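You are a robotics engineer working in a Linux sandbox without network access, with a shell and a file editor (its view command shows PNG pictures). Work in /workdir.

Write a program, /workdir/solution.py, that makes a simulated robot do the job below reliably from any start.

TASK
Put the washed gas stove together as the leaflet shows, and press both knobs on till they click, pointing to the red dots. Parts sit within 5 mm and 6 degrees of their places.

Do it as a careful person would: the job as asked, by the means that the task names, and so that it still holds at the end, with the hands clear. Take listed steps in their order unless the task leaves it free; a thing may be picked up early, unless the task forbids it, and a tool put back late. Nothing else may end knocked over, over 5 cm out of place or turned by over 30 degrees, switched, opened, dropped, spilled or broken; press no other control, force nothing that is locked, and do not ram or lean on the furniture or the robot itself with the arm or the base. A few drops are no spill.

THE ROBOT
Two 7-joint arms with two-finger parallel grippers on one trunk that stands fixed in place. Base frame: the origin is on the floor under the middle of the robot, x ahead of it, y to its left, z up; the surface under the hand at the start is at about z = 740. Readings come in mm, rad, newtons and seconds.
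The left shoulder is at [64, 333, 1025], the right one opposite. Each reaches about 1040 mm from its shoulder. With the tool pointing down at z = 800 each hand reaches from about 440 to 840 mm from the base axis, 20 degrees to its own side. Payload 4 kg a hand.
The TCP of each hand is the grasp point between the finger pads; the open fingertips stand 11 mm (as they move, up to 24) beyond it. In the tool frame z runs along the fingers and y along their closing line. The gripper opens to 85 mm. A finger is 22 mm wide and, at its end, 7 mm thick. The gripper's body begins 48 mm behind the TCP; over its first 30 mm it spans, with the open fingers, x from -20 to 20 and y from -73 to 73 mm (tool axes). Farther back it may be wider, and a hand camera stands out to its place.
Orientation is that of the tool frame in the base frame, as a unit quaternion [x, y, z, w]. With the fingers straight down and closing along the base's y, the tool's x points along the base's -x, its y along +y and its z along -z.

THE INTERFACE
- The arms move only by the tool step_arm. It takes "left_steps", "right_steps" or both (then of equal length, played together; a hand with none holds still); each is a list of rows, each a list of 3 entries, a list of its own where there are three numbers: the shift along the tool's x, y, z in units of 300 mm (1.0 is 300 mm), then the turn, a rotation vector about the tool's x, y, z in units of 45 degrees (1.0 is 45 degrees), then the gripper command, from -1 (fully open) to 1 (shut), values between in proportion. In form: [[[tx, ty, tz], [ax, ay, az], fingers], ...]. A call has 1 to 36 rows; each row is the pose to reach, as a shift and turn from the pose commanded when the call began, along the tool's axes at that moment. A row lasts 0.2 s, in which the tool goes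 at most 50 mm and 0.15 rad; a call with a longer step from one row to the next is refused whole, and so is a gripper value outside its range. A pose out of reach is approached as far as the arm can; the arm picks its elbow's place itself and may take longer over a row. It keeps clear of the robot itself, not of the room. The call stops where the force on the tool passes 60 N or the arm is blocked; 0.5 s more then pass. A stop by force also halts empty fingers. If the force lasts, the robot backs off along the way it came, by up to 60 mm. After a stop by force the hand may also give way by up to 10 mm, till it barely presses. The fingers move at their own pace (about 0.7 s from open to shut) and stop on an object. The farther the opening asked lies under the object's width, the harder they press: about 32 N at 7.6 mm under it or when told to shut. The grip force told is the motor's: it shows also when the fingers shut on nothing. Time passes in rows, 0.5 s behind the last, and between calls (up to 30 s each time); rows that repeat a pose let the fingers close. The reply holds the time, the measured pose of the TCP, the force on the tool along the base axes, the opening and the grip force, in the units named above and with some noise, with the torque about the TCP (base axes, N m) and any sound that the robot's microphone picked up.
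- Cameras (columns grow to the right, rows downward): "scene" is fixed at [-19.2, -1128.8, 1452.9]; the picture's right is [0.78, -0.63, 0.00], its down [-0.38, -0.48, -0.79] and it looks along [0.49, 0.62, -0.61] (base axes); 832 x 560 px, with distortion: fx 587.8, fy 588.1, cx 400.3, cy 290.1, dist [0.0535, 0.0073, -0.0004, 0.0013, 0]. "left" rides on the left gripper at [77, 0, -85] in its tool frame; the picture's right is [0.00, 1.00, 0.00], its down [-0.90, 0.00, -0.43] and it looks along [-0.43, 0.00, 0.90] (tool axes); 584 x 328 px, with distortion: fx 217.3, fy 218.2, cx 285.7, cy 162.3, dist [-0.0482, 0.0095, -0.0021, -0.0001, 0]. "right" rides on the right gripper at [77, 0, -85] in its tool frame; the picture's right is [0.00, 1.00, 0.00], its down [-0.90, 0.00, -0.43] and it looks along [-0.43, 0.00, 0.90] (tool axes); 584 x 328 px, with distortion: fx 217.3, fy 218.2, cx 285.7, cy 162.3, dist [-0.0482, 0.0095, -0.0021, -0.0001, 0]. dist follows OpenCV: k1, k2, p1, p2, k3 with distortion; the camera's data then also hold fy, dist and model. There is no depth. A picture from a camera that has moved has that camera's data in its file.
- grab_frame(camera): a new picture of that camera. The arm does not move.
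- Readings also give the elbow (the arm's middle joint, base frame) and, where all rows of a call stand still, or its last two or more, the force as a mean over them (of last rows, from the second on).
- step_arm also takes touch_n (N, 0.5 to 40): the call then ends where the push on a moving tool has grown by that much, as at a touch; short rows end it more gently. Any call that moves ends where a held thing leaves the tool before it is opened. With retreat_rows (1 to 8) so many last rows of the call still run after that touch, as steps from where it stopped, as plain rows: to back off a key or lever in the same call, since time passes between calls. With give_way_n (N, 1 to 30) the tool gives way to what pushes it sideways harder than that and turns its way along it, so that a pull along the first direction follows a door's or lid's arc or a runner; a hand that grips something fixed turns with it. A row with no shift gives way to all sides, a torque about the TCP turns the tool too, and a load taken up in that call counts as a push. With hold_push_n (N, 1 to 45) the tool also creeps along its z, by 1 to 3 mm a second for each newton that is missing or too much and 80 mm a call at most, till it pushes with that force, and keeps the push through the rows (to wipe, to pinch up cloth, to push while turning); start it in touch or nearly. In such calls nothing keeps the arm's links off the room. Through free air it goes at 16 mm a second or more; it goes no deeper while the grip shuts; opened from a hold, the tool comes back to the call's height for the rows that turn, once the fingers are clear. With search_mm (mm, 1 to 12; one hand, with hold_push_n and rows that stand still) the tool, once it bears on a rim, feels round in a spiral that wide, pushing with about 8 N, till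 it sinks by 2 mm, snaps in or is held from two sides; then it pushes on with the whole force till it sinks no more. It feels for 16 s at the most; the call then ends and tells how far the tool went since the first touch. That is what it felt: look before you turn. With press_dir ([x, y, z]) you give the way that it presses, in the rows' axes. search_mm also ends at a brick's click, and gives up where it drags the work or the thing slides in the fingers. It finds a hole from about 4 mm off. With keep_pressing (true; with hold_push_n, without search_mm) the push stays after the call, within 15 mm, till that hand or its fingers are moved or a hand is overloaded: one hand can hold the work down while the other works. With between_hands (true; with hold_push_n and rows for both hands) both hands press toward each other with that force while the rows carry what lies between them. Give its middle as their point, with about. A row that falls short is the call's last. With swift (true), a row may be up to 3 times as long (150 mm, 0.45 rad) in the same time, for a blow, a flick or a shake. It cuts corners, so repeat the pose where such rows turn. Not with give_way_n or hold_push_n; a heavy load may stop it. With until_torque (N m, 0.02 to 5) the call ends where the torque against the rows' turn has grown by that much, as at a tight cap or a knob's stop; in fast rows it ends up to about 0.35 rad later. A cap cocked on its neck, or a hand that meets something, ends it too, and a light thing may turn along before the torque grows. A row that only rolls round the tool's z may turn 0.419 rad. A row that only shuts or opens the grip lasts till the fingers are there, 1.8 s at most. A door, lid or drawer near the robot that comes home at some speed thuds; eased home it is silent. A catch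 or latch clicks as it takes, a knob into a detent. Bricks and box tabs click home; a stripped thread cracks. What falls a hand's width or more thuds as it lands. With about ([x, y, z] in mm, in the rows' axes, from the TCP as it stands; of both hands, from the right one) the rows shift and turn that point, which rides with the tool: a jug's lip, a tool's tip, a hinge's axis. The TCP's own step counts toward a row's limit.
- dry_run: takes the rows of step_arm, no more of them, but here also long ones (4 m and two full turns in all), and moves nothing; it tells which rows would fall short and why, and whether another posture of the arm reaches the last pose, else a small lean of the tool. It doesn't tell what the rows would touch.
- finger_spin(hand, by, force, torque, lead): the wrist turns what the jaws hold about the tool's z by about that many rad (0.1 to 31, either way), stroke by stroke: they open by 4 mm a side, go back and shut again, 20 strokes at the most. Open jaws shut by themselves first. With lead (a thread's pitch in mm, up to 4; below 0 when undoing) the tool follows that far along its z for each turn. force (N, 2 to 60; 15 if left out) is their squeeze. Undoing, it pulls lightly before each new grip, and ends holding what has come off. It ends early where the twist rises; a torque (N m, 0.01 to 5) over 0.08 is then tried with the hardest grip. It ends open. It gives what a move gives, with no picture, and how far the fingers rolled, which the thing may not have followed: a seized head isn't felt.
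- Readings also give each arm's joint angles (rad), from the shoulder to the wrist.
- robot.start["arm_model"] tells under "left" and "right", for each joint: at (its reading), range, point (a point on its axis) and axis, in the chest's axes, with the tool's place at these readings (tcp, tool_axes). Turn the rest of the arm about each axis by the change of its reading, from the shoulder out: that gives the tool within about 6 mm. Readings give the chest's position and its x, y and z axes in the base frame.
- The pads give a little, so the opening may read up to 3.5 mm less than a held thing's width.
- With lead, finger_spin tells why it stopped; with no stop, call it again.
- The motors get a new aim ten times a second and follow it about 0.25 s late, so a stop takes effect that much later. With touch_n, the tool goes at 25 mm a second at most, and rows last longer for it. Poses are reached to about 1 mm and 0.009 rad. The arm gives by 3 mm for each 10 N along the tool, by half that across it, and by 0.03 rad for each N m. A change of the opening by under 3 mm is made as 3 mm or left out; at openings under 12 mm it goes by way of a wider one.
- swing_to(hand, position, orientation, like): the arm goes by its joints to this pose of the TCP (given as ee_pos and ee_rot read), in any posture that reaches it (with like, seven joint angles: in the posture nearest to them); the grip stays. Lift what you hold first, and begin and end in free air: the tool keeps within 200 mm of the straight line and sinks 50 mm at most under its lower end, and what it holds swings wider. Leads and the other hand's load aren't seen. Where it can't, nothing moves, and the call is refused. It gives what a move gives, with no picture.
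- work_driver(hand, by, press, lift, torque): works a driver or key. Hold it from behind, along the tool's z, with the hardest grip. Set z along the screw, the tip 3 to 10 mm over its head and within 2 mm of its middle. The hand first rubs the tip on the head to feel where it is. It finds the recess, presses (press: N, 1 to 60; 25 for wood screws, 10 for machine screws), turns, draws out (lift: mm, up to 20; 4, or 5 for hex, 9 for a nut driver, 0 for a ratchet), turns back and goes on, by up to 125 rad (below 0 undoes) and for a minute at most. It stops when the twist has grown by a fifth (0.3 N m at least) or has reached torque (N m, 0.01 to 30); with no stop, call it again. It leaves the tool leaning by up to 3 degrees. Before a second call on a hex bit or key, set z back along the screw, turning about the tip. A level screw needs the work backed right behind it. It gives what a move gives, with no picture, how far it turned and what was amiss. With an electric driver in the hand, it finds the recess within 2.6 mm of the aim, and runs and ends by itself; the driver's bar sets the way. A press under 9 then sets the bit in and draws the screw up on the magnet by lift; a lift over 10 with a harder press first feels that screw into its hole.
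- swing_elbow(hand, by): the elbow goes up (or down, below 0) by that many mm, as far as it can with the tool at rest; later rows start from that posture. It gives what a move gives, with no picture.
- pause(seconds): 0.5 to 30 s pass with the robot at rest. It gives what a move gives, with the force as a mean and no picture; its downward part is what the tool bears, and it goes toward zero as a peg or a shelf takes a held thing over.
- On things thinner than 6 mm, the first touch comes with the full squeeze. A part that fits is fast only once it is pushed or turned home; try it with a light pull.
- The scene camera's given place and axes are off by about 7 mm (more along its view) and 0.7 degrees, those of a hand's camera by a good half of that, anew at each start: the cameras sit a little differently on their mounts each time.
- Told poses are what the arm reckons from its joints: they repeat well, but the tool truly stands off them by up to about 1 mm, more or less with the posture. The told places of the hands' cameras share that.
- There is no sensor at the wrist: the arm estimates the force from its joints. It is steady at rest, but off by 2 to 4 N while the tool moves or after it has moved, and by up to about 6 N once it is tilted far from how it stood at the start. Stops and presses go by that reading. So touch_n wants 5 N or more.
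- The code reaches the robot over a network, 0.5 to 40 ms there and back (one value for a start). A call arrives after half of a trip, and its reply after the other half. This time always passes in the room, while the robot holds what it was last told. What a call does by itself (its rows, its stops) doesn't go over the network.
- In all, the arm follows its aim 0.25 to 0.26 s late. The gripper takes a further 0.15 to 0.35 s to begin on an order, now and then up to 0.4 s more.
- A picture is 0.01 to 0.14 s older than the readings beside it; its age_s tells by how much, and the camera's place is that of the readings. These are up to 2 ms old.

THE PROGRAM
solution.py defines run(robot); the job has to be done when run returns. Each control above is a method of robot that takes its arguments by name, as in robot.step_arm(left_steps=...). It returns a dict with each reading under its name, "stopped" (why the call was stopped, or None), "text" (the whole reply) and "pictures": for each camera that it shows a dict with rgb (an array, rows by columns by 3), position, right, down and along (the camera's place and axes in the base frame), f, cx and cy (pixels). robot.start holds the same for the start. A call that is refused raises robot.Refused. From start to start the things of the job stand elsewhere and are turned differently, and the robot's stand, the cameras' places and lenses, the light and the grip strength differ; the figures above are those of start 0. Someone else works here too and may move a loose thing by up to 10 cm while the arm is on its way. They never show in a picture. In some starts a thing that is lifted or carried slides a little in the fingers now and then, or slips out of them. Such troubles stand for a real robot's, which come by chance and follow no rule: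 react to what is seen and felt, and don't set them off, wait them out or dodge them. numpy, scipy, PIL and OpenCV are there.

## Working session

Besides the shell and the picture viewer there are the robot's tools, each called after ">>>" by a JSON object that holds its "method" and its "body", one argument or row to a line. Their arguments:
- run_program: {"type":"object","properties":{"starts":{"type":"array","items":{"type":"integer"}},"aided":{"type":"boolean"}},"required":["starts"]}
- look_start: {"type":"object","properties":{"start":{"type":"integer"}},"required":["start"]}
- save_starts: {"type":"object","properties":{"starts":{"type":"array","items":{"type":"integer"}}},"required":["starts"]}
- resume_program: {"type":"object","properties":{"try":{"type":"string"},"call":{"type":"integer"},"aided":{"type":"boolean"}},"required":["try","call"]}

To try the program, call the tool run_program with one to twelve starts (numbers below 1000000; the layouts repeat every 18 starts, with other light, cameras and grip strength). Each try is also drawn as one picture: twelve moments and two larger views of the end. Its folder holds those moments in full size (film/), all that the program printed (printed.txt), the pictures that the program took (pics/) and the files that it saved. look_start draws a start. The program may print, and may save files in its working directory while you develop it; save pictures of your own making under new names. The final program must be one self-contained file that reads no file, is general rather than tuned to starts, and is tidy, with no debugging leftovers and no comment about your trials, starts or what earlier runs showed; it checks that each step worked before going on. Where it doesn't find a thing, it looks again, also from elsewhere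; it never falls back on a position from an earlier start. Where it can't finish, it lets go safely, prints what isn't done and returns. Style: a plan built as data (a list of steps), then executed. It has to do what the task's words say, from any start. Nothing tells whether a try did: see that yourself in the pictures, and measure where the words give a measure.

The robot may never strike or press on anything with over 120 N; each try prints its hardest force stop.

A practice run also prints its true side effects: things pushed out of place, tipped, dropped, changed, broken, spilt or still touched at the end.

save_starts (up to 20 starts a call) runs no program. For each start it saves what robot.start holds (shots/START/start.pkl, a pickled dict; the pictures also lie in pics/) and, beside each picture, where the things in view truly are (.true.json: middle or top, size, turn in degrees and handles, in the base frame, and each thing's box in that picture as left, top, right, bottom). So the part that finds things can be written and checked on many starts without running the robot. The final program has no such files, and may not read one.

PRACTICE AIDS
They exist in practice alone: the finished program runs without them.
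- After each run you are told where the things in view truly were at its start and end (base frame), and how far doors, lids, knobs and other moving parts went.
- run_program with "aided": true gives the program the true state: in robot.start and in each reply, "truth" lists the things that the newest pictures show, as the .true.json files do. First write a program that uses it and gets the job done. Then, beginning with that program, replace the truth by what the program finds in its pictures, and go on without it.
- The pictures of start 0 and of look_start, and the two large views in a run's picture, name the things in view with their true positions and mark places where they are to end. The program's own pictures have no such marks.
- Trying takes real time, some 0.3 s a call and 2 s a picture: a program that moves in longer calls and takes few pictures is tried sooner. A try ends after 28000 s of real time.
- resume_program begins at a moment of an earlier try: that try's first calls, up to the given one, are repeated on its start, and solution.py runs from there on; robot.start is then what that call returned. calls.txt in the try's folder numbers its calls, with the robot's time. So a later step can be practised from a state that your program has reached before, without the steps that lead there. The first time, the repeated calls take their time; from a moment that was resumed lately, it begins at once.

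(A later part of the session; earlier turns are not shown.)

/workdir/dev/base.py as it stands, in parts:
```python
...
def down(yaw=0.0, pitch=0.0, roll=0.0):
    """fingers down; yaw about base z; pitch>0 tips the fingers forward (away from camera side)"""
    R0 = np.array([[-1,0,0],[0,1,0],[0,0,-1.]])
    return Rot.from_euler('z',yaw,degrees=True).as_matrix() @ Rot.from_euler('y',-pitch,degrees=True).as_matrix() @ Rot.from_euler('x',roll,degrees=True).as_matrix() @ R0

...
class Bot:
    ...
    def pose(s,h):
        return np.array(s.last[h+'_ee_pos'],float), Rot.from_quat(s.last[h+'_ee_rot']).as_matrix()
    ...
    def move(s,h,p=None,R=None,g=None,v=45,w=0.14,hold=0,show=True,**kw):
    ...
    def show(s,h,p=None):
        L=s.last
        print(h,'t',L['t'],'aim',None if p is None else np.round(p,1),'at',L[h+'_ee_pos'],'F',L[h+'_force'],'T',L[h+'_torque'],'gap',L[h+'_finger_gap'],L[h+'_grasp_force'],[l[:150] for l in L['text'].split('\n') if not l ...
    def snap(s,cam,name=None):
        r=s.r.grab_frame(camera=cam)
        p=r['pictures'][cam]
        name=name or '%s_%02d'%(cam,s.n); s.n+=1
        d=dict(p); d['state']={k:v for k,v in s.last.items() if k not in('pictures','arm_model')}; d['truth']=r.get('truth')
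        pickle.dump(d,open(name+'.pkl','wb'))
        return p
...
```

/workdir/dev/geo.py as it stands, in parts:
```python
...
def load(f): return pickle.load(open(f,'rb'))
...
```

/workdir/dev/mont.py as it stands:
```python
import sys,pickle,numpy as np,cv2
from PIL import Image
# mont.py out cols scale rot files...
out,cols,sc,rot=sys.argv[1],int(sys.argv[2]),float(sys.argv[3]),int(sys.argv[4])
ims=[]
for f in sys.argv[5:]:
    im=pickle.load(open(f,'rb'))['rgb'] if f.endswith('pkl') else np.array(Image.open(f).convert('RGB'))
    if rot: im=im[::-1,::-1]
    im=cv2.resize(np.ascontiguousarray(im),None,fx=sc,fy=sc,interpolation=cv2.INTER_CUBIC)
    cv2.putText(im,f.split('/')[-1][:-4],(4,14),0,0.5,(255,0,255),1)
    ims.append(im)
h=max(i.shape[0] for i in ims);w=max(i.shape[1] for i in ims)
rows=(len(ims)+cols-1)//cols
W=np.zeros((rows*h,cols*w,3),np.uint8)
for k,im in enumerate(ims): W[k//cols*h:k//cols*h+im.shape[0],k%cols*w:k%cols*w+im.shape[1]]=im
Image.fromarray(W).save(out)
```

View /workdir/pics/a.png

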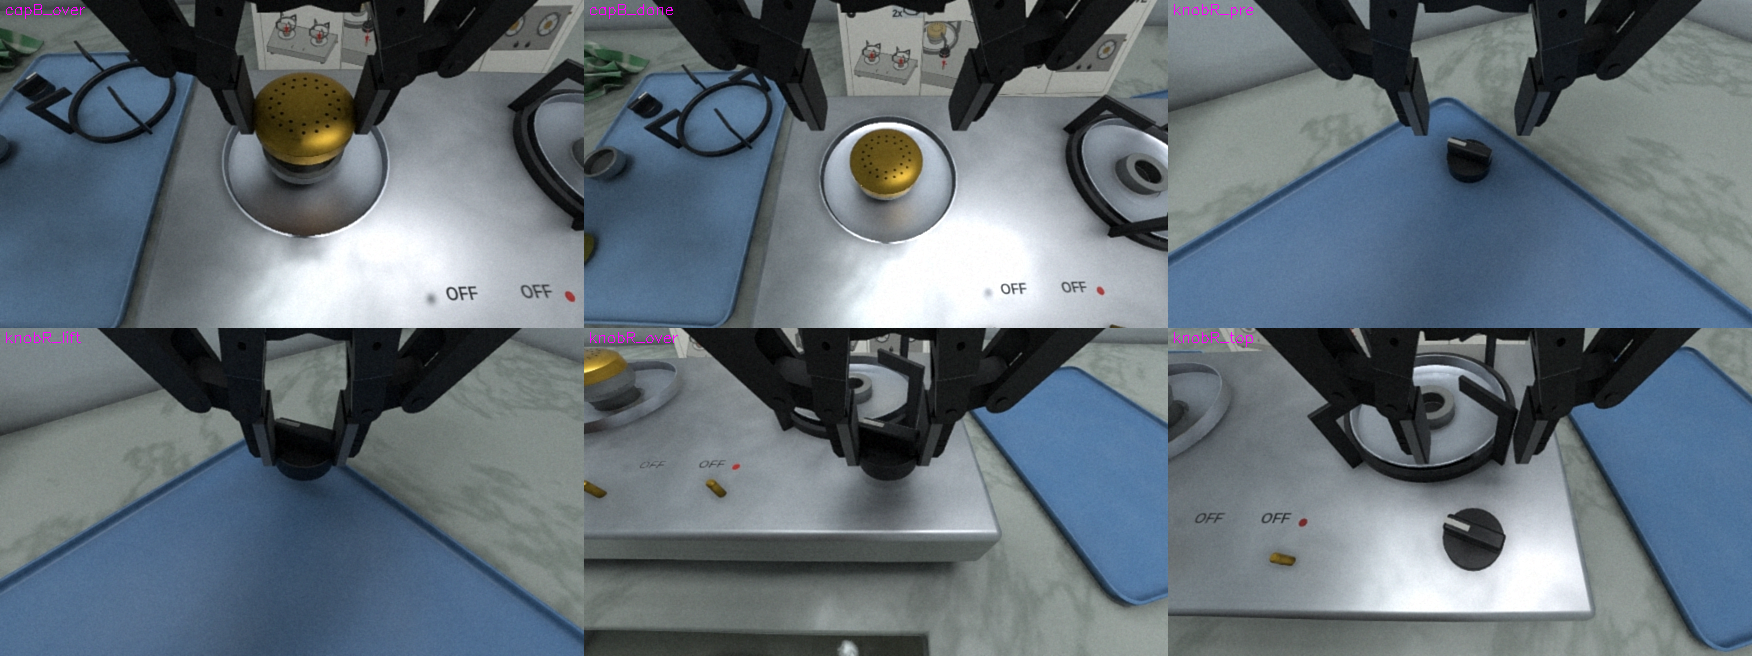

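View /workdir/pics/b.png

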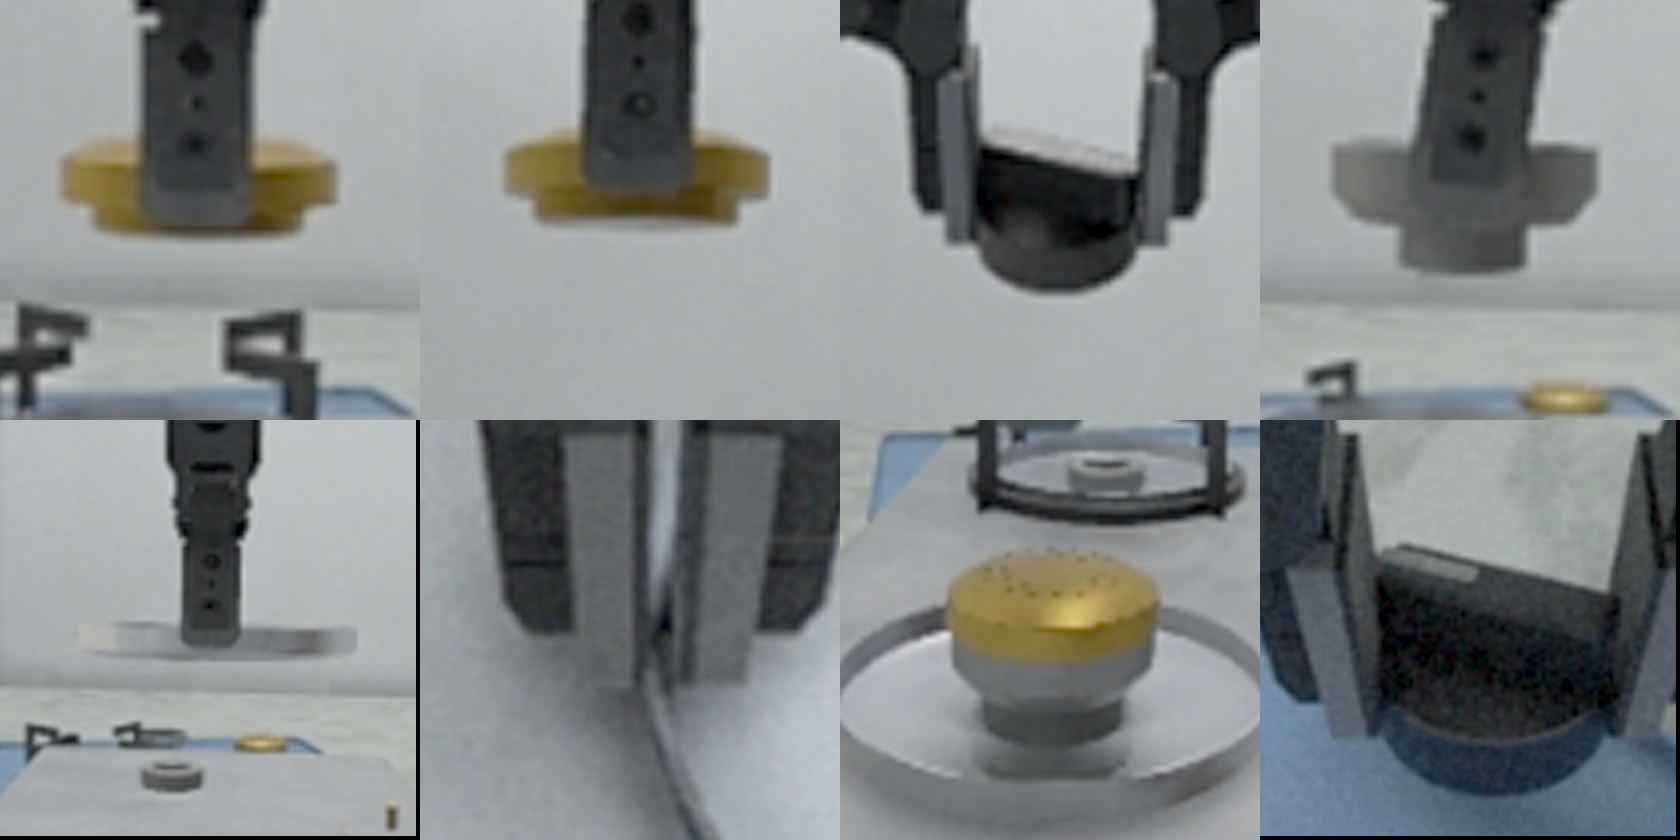

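```bash
cd /workdir/dev && python3 -c "
from geo import *
import os
for r in ('007_start0','008_start0'):
  for f in sorted(glob.glob(f'/workdir/runs/{r}/*.pkl'),key=lambda f:load(f)['state']['t']):
    p=load(f)
    if p['state']['t']>140: print(f[-22:],p['state']['t'],[(t['centre'],t['yaw']) for t in p['truth'] if t['name']=='pan support' and t['centre'][1]<-300])
"; python3 - <<'EOF'
s=open('e5.py').read().split('def run')[0]
s+='''
def kt(b):
    print([(t['centre'],t['yaw'],t['tilt']) for t in b.r.grab_frame(camera='right')['truth'] if 'knob' in t['name']])
def run(robot):
    b=Bot(robot); h='right'
    R=down(68)
    p=np.array([365,-500,815+13+24.3+1.4])
    b.move(h,p+60*Z,R,g=24,hold=3)
    b.move(h,p,R,v=10,hold=1)
    b.move(h,g=0,hold=5); b.snap(h,'kgrip')
    b.move(h,p+40*Z,R,v=10)
    R=down(0)
    p=np.array([352.4,-386.4,p[2]])
    b.move(h,p+25*Z,R,v=20,hold=3); b.snap(h,'kover'); kt(b)
    b.move(h,p+16*Z,R,v=5,hold=3); b.snap(h,'kover2'); kt(b)
    for k in range(16):
        b.last=robot.step_arm(right_steps=[[[0,0,1.5/300],[0,0,0],1]]*3); b.show(h)
        if b.last['right_force'][2]>38: break
    b.snap(h,'kdown'); kt(b)
    b.move(h,hold=2); print(b.last['text'])
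'''
open('e7.py','w').write(s)
EOF
cat base.py e7.py > ../solution.py; tail -3 ../runs/008_start0/calls.txt
```

```text
start0/suppR_overL.pkl 143.0 [([474.0, -467.0, 862.0], -45.0)]
_start0/suppR_over.pkl 143.0 [([474.0, -467.0, 862.0], -45.0)]
_start0/suppR_down.pkl 145.1 [([475.0, -467.0, 841.0], -45.0)]
start0/suppR_doneL.pkl 149.0 [([475.0, -467.0, 841.0], -45.0)]
_start0/suppR_done.pkl 149.0 [([475.0, -467.0, 841.0], -45.0)]
08_start0/capB_pre.pkl 155.6 [([475.0, -467.0, 841.0], -45.0)]
8_start0/capB_grip.pkl 159.9 [([475.0, -467.0, 841.0], -45.0)]
8_start0/capB_lift.pkl 161.8 [([475.0, -467.0, 841.0], -45.0)]
8_start0/capB_held.pkl 168.3 [([475.0, -467.0, 841.0], -45.0)]
8_start0/capB_side.pkl 168.3 [([475.0, -467.0, 841.0], -45.0)]
_start0/capB_under.pkl 169.8 [([475.0, -467.0, 841.0], -45.0)]
_start0/capB_overL.pkl 172.8 [([475.0, -467.0, 841.0], -45.0)]
8_start0/capB_over.pkl 172.8 [([475.0, -467.0, 841.0], -45.0)]
8_start0/capB_down.pkl 174.9 [([475.0, -467.0, 841.0], -45.0)]
_start0/capB_doneL.pkl 179.0 [([475.0, -467.0, 841.0], -45.0)]
8_start0/capB_done.pkl 179.0 [([475.0, -467.0, 841.0], -45.0)]
8_start0/knobR_pre.pkl 186.3 [([475.0, -467.0, 841.0], -45.0)]
_start0/knobR_grip.pkl 190.2 [([475.0, -467.0, 841.0], -45.0)]
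_start0/knobR_lift.pkl 192.1 [([475.0, -467.0, 841.0], -45.0)]
_start0/knob_under.pkl 201.2 [([475.0, -467.0, 841.0], -45.0)]
start0/knobR_overL.pkl 208.8 [([475.0, -467.0, 841.0], -45.0)]
_start0/knobR_over.pkl 208.8 [([475.0, -467.0, 841.0], -45.0)]
_start0/knobR_down.pkl 210.8 [([475.0, -467.0, 841.0], -45.0)]
start0/knobR_doneL.pkl 214.6 [([475.0, -467.0, 841.0], -45.0)]
_start0/knobR_done.pkl 214.6 [([475.0, -467.0, 841.0], -45.0)]
8_start0/knobR_top.pkl 216.7 [([477.0, -465.0, 841.0], -44.0)]
167 216.7 s pause
168 216.7 s grab_frame
169 216.7 s grab_frame
```

>>> {"method": "resume_program", "body": {
  "try": "008_start0",
  "call": 165,
  "aided": true
}}

```text
start 0: the program ran to its end; ended at 246 s after 30 calls; force stops 0; side effects: stove knob0 is still touched; picture: runs/009_start0/film.png
truly, at the start (base frame, mm): gas stove middle [450.0, -350.0, 784.0], turned -90.0 degrees; drip tray middle [383.0, -742.0, 750.0], turned -32.0 degrees; large burner head middle [509.0, -861.0, 757.0], turned -32.0 degrees; large brass burner cap middle [400.0, -877.0, 754.0], turned -32.0 degrees; pan support middle [567.0, -714.0, 770.0], turned -32.0 degrees; drip tray middle [419.0, 16.0, 750.0], turned -46.0 degrees; small burner head middle [517.0, 159.0, 757.0], turned -46.0 degrees; small brass burner cap middle [407.0, 152.0, 754.0], turned -46.0 degrees; pan support middle [605.0, 28.0, 770.0], turned -46.0 degrees; stove knob middle [612.0, -842.0, 756.0], turned -52.0 degrees; stove knob middle [623.0, 162.0, 756.0], turned -116.0 degrees; blue tray middle [494.0, -777.0, 745.0], turned -77.0 degrees; light blue tray middle [521.0, 74.0, 745.0], turned -91.0 degrees
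truly, at the end (base frame, mm): gas stove middle [450.0, -350.0, 784.0], turned -90.0 degrees; drip tray middle [474.0, -465.0, 821.0], turned -33.0 degrees; large burner head middle [475.0, -216.0, 830.0], turned -2.0 degrees; large brass burner cap middle [475.0, -216.0, 847.0], turned -2.0 degrees; pan support middle [475.0, -467.0, 841.0], turned -45.0 degrees; drip tray middle [475.0, -218.0, 821.0], turned -46.0 degrees; small burner head middle [517.0, 159.0, 757.0], turned -46.0 degrees; small brass burner cap middle [407.0, 152.0, 754.0], turned -46.0 degrees; pan support middle [605.0, 28.0, 770.0], turned -46.0 degrees; stove knob middle [352.0, -386.0, 829.0], turned -90.0 degrees; light blue tray middle [521.0, 74.0, 745.0], turned -91.0 degrees; leaflet middle [730.0, -366.0, 873.0], turned -87.0 degrees; blue glass cloth middle [381.0, 327.0, 760.0], its own corners [[422.0, 266.0, 753.0], [350.0, 303.0, 741.0], [343.0, 368.0, 741.0], [437.0, 340.0, 757.0]], 21% lying open; blue tray middle [494.0, -777.0, 745.0], turned -77.0 degrees; red dishcloth middle [529.0, 338.0, 757.0], its own corners [[539.0, 346.0, 741.0], [503.0, 308.0, 741.0], [513.0, 406.0, 755.0], [588.0, 378.0, 741.0]], 21% lying open
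e at [352.3, -386.6, 866.0] F [0.7, 2.2, 0.0] T [-0.46, 0.08, 0.07] gap 9.9 31.7 []
right t 231.9 aim None at [352.5, -386.4, 863.9] F [1.3, 1.9, -1.0] T [-0.33, 0.26, 0.01] gap 9.9 31.6 []
right t 233.0 aim None at [352.6, -386.5, 863.0] F [1.2, 1.6, 0.5] T [-0.29, 0.18, 0.06] gap 9.9 31.7 []
right t 234.1 aim None at [352.5, -386.4, 860.7] F [1.4, 1.9, -1.2] T [-0.38, 0.16, 0.06] gap 9.9 31.5 []
right t 235.2 aim None at [352.6, -386.4, 859.8] F [0.7, 3.9, -0.3] T [-0.58, 0.11, 0.07] gap 9.9 31.8 []
right t 236.4 aim None at [352.5, -386.4, 858.2] F [1.4, 1.0, -0.6] T [-0.17, 0.25, 0.05] gap 9.9 31.3 []
right t 237.5 aim None at [352.6, -386.4, 857.5] F [1.2, 2.3, 3.0] T [-0.38, 0.22, 0.04] gap 9.9 31.7 []
right t 238.6 aim None at [352.7, -386.4, 857.4] F [0.7, 2.6, 6.6] T [-0.38, 0.25, 0.05] gap 9.9 31.7 []
right t 239.7 aim None at [352.7, -386.5, 857.3] F [-0.3, 3.1, 12.7] T [-0.39, 0.28, 0.04] gap 9.9 31.6 []
right t 240.8 aim None at [352.8, -386.6, 857.2] F [-0.8, 3.1, 15.3] T [-0.34, 0.28, 0.05] gap 9.9 31.6 []
right t 241.9 aim None at [352.5, -386.5, 856.4] F [-1.1, 3.1, 18.7] T [-0.26, 0.34, 0.01] gap 9.9 31.3 ['heard: snap']
right t 243.0 aim None at [352.5, -386.5, 856.4] F [-2.0, 3.5, 22.1] T [-0.28, 0.32, 0.0] gap 9.9 31.9 []
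right t 244.1 aim None at [352.4, -386.6, 856.3] F [-2.9, 4.0, 27.6] T [-0.22, 0.32, -0.01] gap 9.9 31.3 []
right t 245.2 aim None at [352.4, -386.6, 856.3] F [-3.5, 4.2, 30.5] T [-0.22, 0.31, 0.01] gap 9.9 31.6 []
[([352.0, -386.0, 829.0], -90.0, 0), ([623.0, 162.0, 756.0], -116.0, 0)]
right t 246.4 aim None at [352.4, -386.6, 856.3] F [-3.6, 4.1, 30.5] T [-0.21, 0.29, 0.0] gap 9.9 31.5 []
t: 246.4
left_ee_pos: [449.1, -37.3, 980.3]
left_ee_rot: [0.599, 0.636, -0.338, 0.35]
left_force: [2.6, 0.4, -0.4]
left_mean force: [2.55, 0.34, -0.36]
left_torque: [0.18, 0.03, 0.0]
left_finger_gap: 85.3
left_grasp_force: 0.0
left_joint angles: [-0.361, 1.7, -2.103, 1.97, 1.555, 1.096, 3.054]
left_elbow: [446.1, 490.9, 976.0]
right_ee_pos: [352.4, -386.6, 856.3]
right_ee_rot: [0.001, 1.0, 0.001, 0.005]
right_force: [-3.6, 4.1, 30.5]
right_mean force: [-3.55, 4.2, 30.54]
right_torque: [-0.21, 0.29, 0.0]
right_finger_gap: 9.9
right_grasp_force: 31.5
right_joint angles: [0.749, 0.595, 1.351, 2.292, -0.805, 0.876, -2.004]
right_elbow: [244.0, -172.9, 1370.0]
right joints allow a turn about the tool's z of: [1.745, -6.283]
chest position: [-0.5, 0.4, 1024.8]
chest axes: [[1.0, 0.0, 0.0005], [0.0, 1.0, -0.0004], [-0.0005, 0.0004, 1.0]]
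```

```bash
cd /workdir/runs/009_start0; cut -c1-250 printed.txt | head -32; M="python3 /workdir/dev/mont.py"; $M /workdir/pics/a.png 2 1.5 1 kgrip.pkl kover.pkl kover2.pkl kdown.pkl
```

```text
right t 217.6 aim [ 365.  -500.   913.7] at [365.4, -500.1, 913.4] F [1.9, 0.9, -3.9] T [-0.29, 0.37, 0.07] gap 24.4 0.0 []
right t 219.5 aim [ 365.  -500.   853.7] at [364.5, -499.9, 853.6] F [0.1, 1.7, 1.4] T [-0.27, 0.12, 0.03] gap 24.4 0.0 []
right t 221.7 aim None at [364.5, -499.8, 853.8] F [-0.5, 2.1, 1.5] T [-0.32, 0.06, 0.03] gap 9.9 31.8 []
right t 223.0 aim [ 365.  -500.   893.7] at [364.9, -499.8, 893.6] F [-0.5, 1.0, -1.7] T [-0.24, -0.13, 0.0] gap 9.9 31.7 []
right t 225.9 aim [ 352.4 -386.4  878.7] at [353.4, -386.4, 878.1] F [0.4, 0.9, -1.4] T [-0.22, -0.03, -0.05] gap 9.9 31.8 []
[([353.0, -386.0, 851.0], -90.0, 1), ([623.0, 162.0, 756.0], -116.0, 0)]
right t 227.4 aim [ 352.4 -386.4  869.7] at [352.0, -386.8, 870.3] F [1.2, 1.6, 0.0] T [-0.36, 0.17, -0.1] gap 9.9 31.8 []
[([352.0, -386.0, 843.0], -90.0, 1), ([623.0, 162.0, 756.0], -116.0, 0)]
right t 228.6 aim None at [352.1, -386.7, 868.5] F [0.5, -0.4, -0.5] T [-0.1, 0.01, -0.05] gap 9.9 31.7 []
right t 229.7 aim None at [352.4, -386.6, 867.2] F [0.1, -0.2, 0.6] T [-0.11, -0.02, 0.0] gap 9.9 31.7 []
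right t 230.8 aim None at [352.3, -386.6, 866.0] F [0.7, 2.2, 0.0] T [-0.46, 0.08, 0.07] gap 9.9 31.7 []
right t 231.9 aim None at [352.5, -386.4, 863.9] F [1.3, 1.9, -1.0] T [-0.33, 0.26, 0.01] gap 9.9 31.6 []
right t 233.0 aim None at [352.6, -386.5, 863.0] F [1.2, 1.6, 0.5] T [-0.29, 0.18, 0.06] gap 9.9 31.7 []
right t 234.1 aim None at [352.5, -386.4, 860.7] F [1.4, 1.9, -1.2] T [-0.38, 0.16, 0.06] gap 9.9 31.5 []
right t 235.2 aim None at [352.6, -386.4, 859.8] F [0.7, 3.9, -0.3] T [-0.58, 0.11, 0.07] gap 9.9 31.8 []
right t 236.4 aim None at [352.5, -386.4, 858.2] F [1.4, 1.0, -0.6] T [-0.17, 0.25, 0.05] gap 9.9 31.3 []
right t 237.5 aim None at [352.6, -386.4, 857.5] F [1.2, 2.3, 3.0] T [-0.38, 0.22, 0.04] gap 9.9 31.7 []
right t 238.6 aim None at [352.7, -386.4, 857.4] F [0.7, 2.6, 6.6] T [-0.38, 0.25, 0.05] gap 9.9 31.7 []
right t 239.7 aim None at [352.7, -386.5, 857.3] F [-0.3, 3.1, 12.7] T [-0.39, 0.28, 0.04] gap 9.9 31.6 []
right t 240.8 aim None at [352.8, -386.6, 857.2] F [-0.8, 3.1, 15.3] T [-0.34, 0.28, 0.05] gap 9.9 31.6 []
right t 241.9 aim None at [352.5, -386.5, 856.4] F [-1.1, 3.1, 18.7] T [-0.26, 0.34, 0.01] gap 9.9 31.3 ['heard: snap']
right t 243.0 aim None at [352.5, -386.5, 856.4] F [-2.0, 3.5, 22.1] T [-0.28, 0.32, 0.0] gap 9.9 31.9 []
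right t 244.1 aim None at [352.4, -386.6, 856.3] F [-2.9, 4.0, 27.6] T [-0.22, 0.32, -0.01] gap 9.9 31.3 []
right t 245.2 aim None at [352.4, -386.6, 856.3] F [-3.5, 4.2, 30.5] T [-0.22, 0.31, 0.01] gap 9.9 31.6 []
[([352.0, -386.0, 829.0], -90.0, 0), ([623.0, 162.0, 756.0], -116.0, 0)]
right t 246.4 aim None at [352.4, -386.6, 856.3] F [-3.6, 4.1, 30.5] T [-0.21, 0.29, 0.0] gap 9.9 31.5 []
t: 246.4
left_ee_pos: [449.1, -37.3, 980.3]
left_ee_rot: [0.599, 0.636, -0.338, 0.35]
left_force: [2.6, 0.4, -0.4]
left_mean force: [2.55, 0.34, -0.36]
left_torque: [0.18, 0.03, 0.0]
```

View /workdir/pics/a.png

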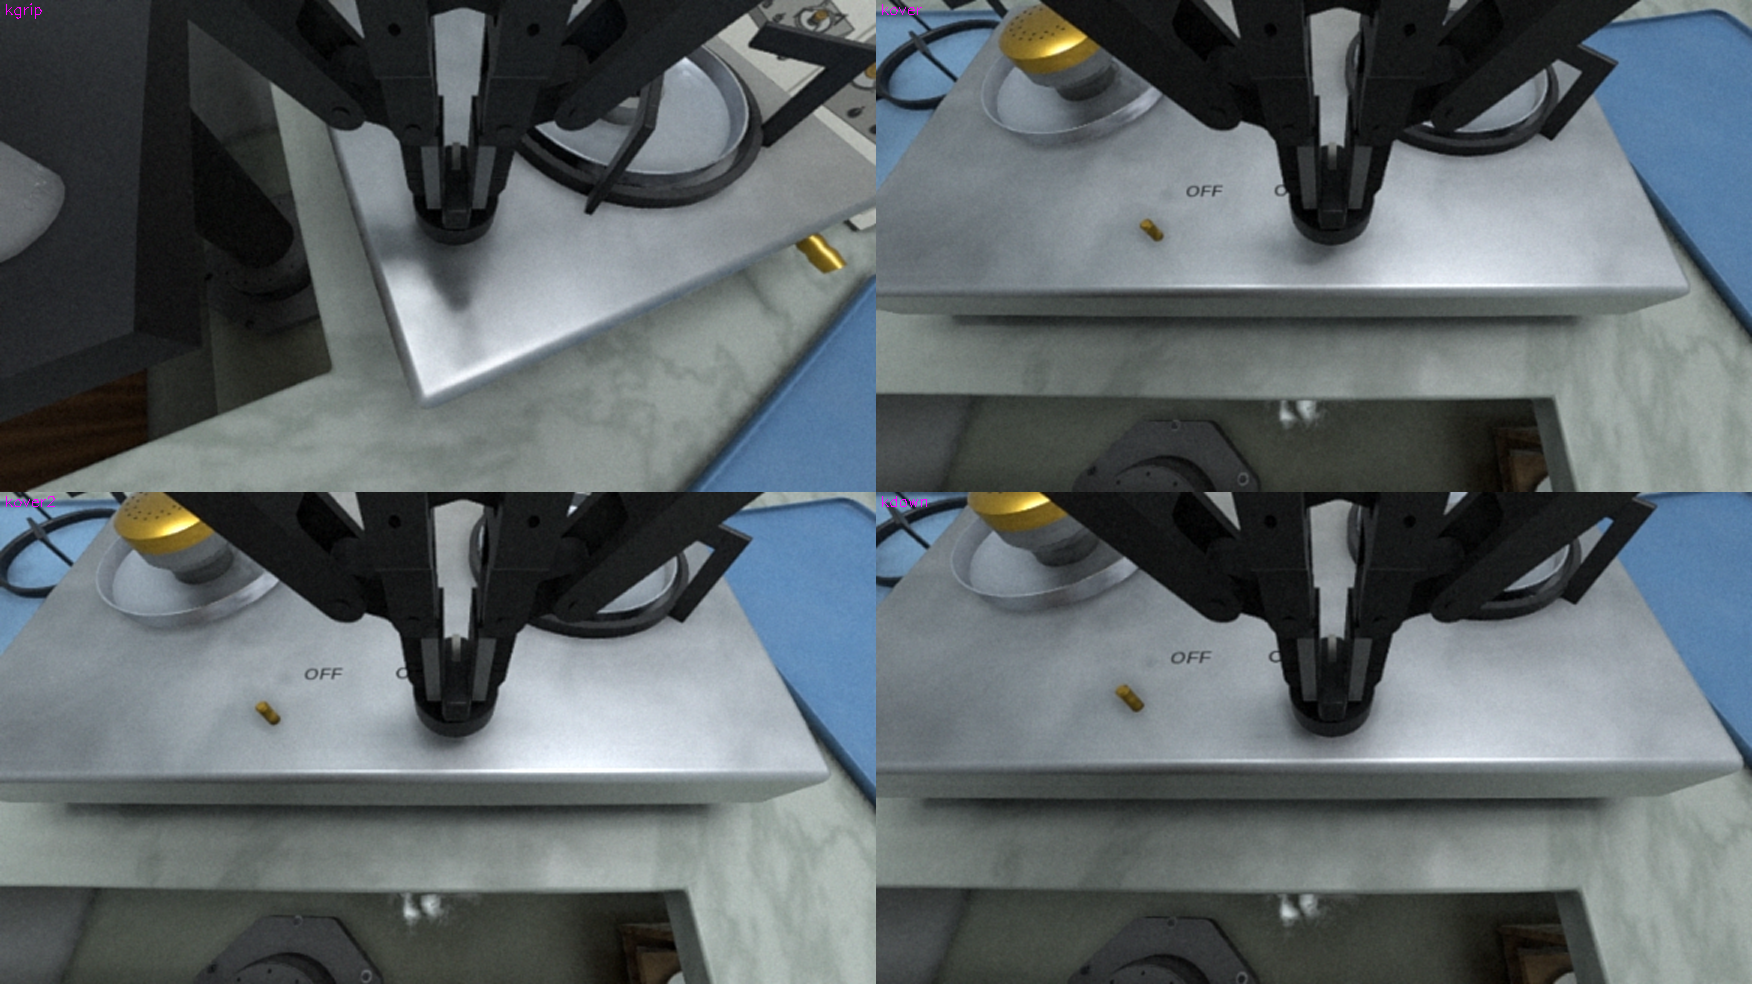

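```bash
cd /workdir/dev && grep -n "" ../runs/009_start0/calls.txt | sed -n '163,176p'; python3 - <<'EOF'
s=open('e7.py').read().split('def run')[0]
s+='''
def run(robot):
    b=Bot(robot); h='right'
    p=np.array([352.4,-386.4,853.7])
    for d,yaw in (((1,0),0),((1.5,0),0),((2,0),0),((3,0),0),((0,1),0),((0,1.5),0),((0,2),0),((0,-1.5),0),((-1.5,0),0),((0,0),8),((0,0),20),((0,0),60)):
        q=p+[*d,0]; R=down(yaw)
        b.move(h,q+22*Z,R,v=20,hold=1,show=False); b.move(h,q+19*Z,R,v=20,hold=1,show=False); a=b.pose(h)[0]
        b.move(h,q+1*Z,R,v=3,touch_n=6,show=False); print(d,yaw,(a-p).round(1),(b.pose(h)[0]-p).round(1),b.last['right_force'],bool(b.last['stopped']))
        b.move(h,b.pose(h)[0]+[0,0,20],R,v=10,show=False)
    kt(b)
    q=p+[2.5,2,0]; R=down(0)
    b.move(h,q+22*Z,R,v=20,hold=1,show=False)
    b.move(h,q+1*Z,R,v=3,touch_n=6)
    b.last=robot.step_arm(right_steps=[[[0,0,0],[0,0,0],1]]*5,hold_push_n=10,search_mm=5); print(b.last['text']); kt(b)
    b.last=robot.step_arm(right_steps=[[[0,0,0],[0,0,0],1]]*10,hold_push_n=28); print(b.last['text']); print(b.last.keys()); kt(b)
'''
open('e8.py','w').write(s)
EOF
cat base.py e8.py > ../solution.py
```

```text
163:163 214.6 s step_arm
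164:164 214.7 s grab_frame
165:165 214.7 s grab_frame
166:166 217.6 s step_arm
167:167 219.5 s step_arm
168:168 221.7 s step_arm
169:169 221.7 s grab_frame
170:170 223.0 s step_arm
171:171 225.9 s step_arm
172:172 225.9 s grab_frame
173:173 225.9 s grab_frame
174:174 227.4 s step_arm
175:175 227.4 s grab_frame
176:176 227.5 s grab_frame
```

>>> {"method": "resume_program", "body": {
  "try": "009_start0",
  "call": 171,
  "aided": true
}}

```text
start 0: the program ran to its end; ended at 294 s after 55 calls; force stops 0; side effects: stove knob0 is still touched; picture: runs/010_start0/film.png
truly, at the start (base frame, mm): gas stove middle [450.0, -350.0, 784.0], turned -90.0 degrees; drip tray middle [383.0, -742.0, 750.0], turned -32.0 degrees; large burner head middle [509.0, -861.0, 757.0], turned -32.0 degrees; large brass burner cap middle [400.0, -877.0, 754.0], turned -32.0 degrees; pan support middle [567.0, -714.0, 770.0], turned -32.0 degrees; drip tray middle [419.0, 16.0, 750.0], turned -46.0 degrees; small burner head middle [517.0, 159.0, 757.0], turned -46.0 degrees; small brass burner cap middle [407.0, 152.0, 754.0], turned -46.0 degrees; pan support middle [605.0, 28.0, 770.0], turned -46.0 degrees; stove knob middle [612.0, -842.0, 756.0], turned -52.0 degrees; stove knob middle [623.0, 162.0, 756.0], turned -116.0 degrees; blue tray middle [494.0, -777.0, 745.0], turned -77.0 degrees; light blue tray middle [521.0, 74.0, 745.0], turned -91.0 degrees
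truly, at the end (base frame, mm): gas stove middle [450.0, -350.0, 784.0], turned -90.0 degrees; drip tray middle [474.0, -465.0, 821.0], turned -33.0 degrees; large burner head middle [475.0, -216.0, 830.0], turned -2.0 degrees; large brass burner cap middle [475.0, -216.0, 847.0], turned -2.0 degrees; pan support middle [475.0, -467.0, 841.0], turned -45.0 degrees; drip tray middle [475.0, -218.0, 821.0], turned -46.0 degrees; small burner head middle [517.0, 159.0, 757.0], turned -46.0 degrees; small brass burner cap middle [407.0, 152.0, 754.0], turned -46.0 degrees; pan support middle [605.0, 28.0, 770.0], turned -46.0 degrees; stove knob middle [352.0, -386.0, 829.0], turned -90.0 degrees; light blue tray middle [521.0, 74.0, 745.0], turned -91.0 degrees; leaflet middle [730.0, -366.0, 873.0], turned -87.0 degrees; blue tray middle [494.0, -777.0, 745.0], turned -77.0 degrees; blue glass cloth middle [381.0, 327.0, 760.0], its own corners [[422.0, 266.0, 753.0], [350.0, 303.0, 741.0], [343.0, 368.0, 741.0], [437.0, 340.0, 757.0]], 21% lying open; red dishcloth middle [529.0, 338.0, 757.0], its own corners [[539.0, 346.0, 741.0], [503.0, 308.0, 741.0], [513.0, 406.0, 755.0], [588.0, 378.0, 741.0]], 21% lying open
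uch as was asked; the commanded pose now lies on the row's line, as far along as t"]
t: 291.7
left_ee_pos: [449.5, -37.6, 980.1]
left_ee_rot: [0.598, 0.637, -0.338, 0.35]
left_force: [1.6, 0.1, -1.5]
left_mean force: [0.86, -0.18, -0.44]
left_torque: [0.04, 0.08, 0.05]
left_finger_gap: 85.3
left_grasp_force: 0.1
left_joint angles: [-0.361, 1.698, -2.101, 1.97, 1.553, 1.094, 3.054]
left_elbow: [446.0, 491.9, 977.2]
right_ee_pos: [353.5, -385.9, 857.4]
right_ee_rot: [0.001, 1.0, 0.0, -0.007]
right_force: [0.0, 1.7, 1.3]
right_mean force: [-0.86, 0.91, 7.09]
right_torque: [-0.29, 0.17, -0.01]
right_finger_gap: 9.9
right_grasp_force: 31.8
right_joint angles: [0.74, 0.588, 1.319, 2.267, -0.757, 0.881, -2.065]
right_elbow: [242.9, -177.0, 1372.1]
right joints allow a turn about the tool's z of: [1.571, -6.283]
the right tool went since the first touch: [-1.5, -1.1, -10.0]
chest position: [-0.1, -0.0, 1024.8]
chest axes: [[1.0, 0.0, 0.0], [0.0, 1.0, 0.0], [0.0, 0.0, 1.0]]
stopped in row 5 (right hand): it sank and bears again, or is held from two sides; the commanded pose is now the measured one
[([353.0, -386.0, 831.0], -90.0, 1)]
t: 294.2
left_ee_pos: [449.1, -37.3, 980.3]
left_ee_rot: [0.599, 0.636, -0.337, 0.35]
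left_force: [1.5, 0.4, -1.3]
left_mean force: [1.5, 0.3, -1.32]
left_torque: [0.07, 0.08, 0.06]
left_finger_gap: 85.3
left_grasp_force: 0.1
left_joint angles: [-0.361, 1.698, -2.101, 1.97, 1.553, 1.094, 3.054]
left_elbow: [446.0, 491.9, 977.2]
right_ee_pos: [352.9, -386.4, 856.0]
right_ee_rot: [0.001, 1.0, 0.001, -0.005]
right_force: [-3.2, 3.8, 27.5]
right_mean force: [-3.21, 3.56, 25.41]
right_torque: [-0.28, 0.29, 0.03]
right_finger_gap: 9.9
right_grasp_force: 31.7
right_joint angles: [0.73, 0.586, 1.311, 2.271, -0.764, 0.876, -2.054]
right_elbow: [244.0, -178.9, 1372.1]
right joints allow a turn about the tool's z of: [1.571, -6.283]
chest position: [-0.5, 0.4, 1024.8]
chest axes: [[1.0, 0.0, 0.0004], [0.0, 1.0, -0.0004], [-0.0004, 0.0004, 1.0]]
heard: snap
dict_keys(['stopped', 'text', 't', 'left_ee_pos', 'left_ee_rot', 'left_force', 'left_mean force', 'left_torque', 'left_finger_gap', 'left_grasp_force', 'left_joint angles', 'left_elbow', 'right_ee_pos', 'right_ee_rot', 'right_force', 'right_mean force', 'right_torque', 'right_finger_gap', 'right_grasp_force', 'right_joint angles', 'right_elbow', "right joints allow a turn about the tool's z of", 'chest position', 'chest axes', 'heard', 'truth', 'pictures'])
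[([352.0, -386.0, 829.0], -90.0, 1)]
```

```bash
cd /workdir/runs/010_start0; grep -v "^left\|^chest\|elbow\|joint" printed.txt | cut -c1-400
```

```text
(1, 0) 0 [ 0.4  0.3 19.8] [ 0.9  0.7 11.7] [-0.4, 0.7, -1.3] True
(1.5, 0) 0 [ 2.1  0.2 18.8] [ 1.6  0.6 12.5] [0.1, 0.3, -1.6] True
(2, 0) 0 [ 2.3 -0.2 18.9] [ 2.4  0.4 13.5] [0.8, 1.9, -1.3] True
(3, 0) 0 [ 3.6  0.1 19.3] [ 3.8  0.1 14. ] [1.1, 3.0, -0.6] True
(0, 1) 0 [ 0.8  1.3 19.7] [0.  0.1 3.7] [2.4, 0.2, 0.4] True
(0, 1.5) 0 [-0.3  2.2 19. ] [0.  0.5 3.8] [1.8, 0.9, 0.5] True
(0, 2) 0 [ 0.1  1.6 19.1] [ 0.5  0.9 12.2] [0.8, 1.0, 1.2] True
(0, -1.5) 0 [ 0.3 -1.6 19.1] [ 0.2 -1.2 12.7] [-1.7, 1.3, -1.4] True
(-1.5, 0) 0 [-1.7  0.6 19. ] [-0.2  0.1  3.8] [2.1, -1.1, 1.0] True
(0, 0) 8 [-0.9  0.4 18.9] [ 0.2 -0.1  3.8] [0.0, 3.6, 0.7] True
(0, 0) 20 [-0.3 -0.2 18.8] [ 0.3 -0.3  3.9] [-0.9, 3.1, -0.6] True
(0, 0) 60 [-0.1  0.6 18.2] [-0.4  0.1  3.7] [1.2, 0.9, 1.1] True
[([351.0, -386.0, 850.0], -30.0, 1)]
right t 286.0 aim [ 354.9 -384.4  854.7] at [354.9, -385.1, 867.4] F [0.7, 0.9, -0.3] T [-0.34, 0.01, 0.12] gap 9.9 31.8 ["stopped in row 5 (right hand): the force on the tool changed by as much as was asked; the commanded pose now lies on the row's line, as far along as t"]
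t: 291.7
right_ee_pos: [353.5, -385.9, 857.4]
right_ee_rot: [0.001, 1.0, 0.0, -0.007]
right_force: [0.0, 1.7, 1.3]
right_mean force: [-0.86, 0.91, 7.09]
right_torque: [-0.29, 0.17, -0.01]
right_finger_gap: 9.9
right_grasp_force: 31.8
the right tool went since the first touch: [-1.5, -1.1, -10.0]
stopped in row 5 (right hand): it sank and bears again, or is held from two sides; the commanded pose is now the measured one
[([353.0, -386.0, 831.0], -90.0, 1)]
t: 294.2
right_ee_pos: [352.9, -386.4, 856.0]
right_ee_rot: [0.001, 1.0, 0.001, -0.005]
right_force: [-3.2, 3.8, 27.5]
right_mean force: [-3.21, 3.56, 25.41]
right_torque: [-0.28, 0.29, 0.03]
right_finger_gap: 9.9
right_grasp_force: 31.7
heard: snap
[([352.0, -386.0, 829.0], -90.0, 1)]
```

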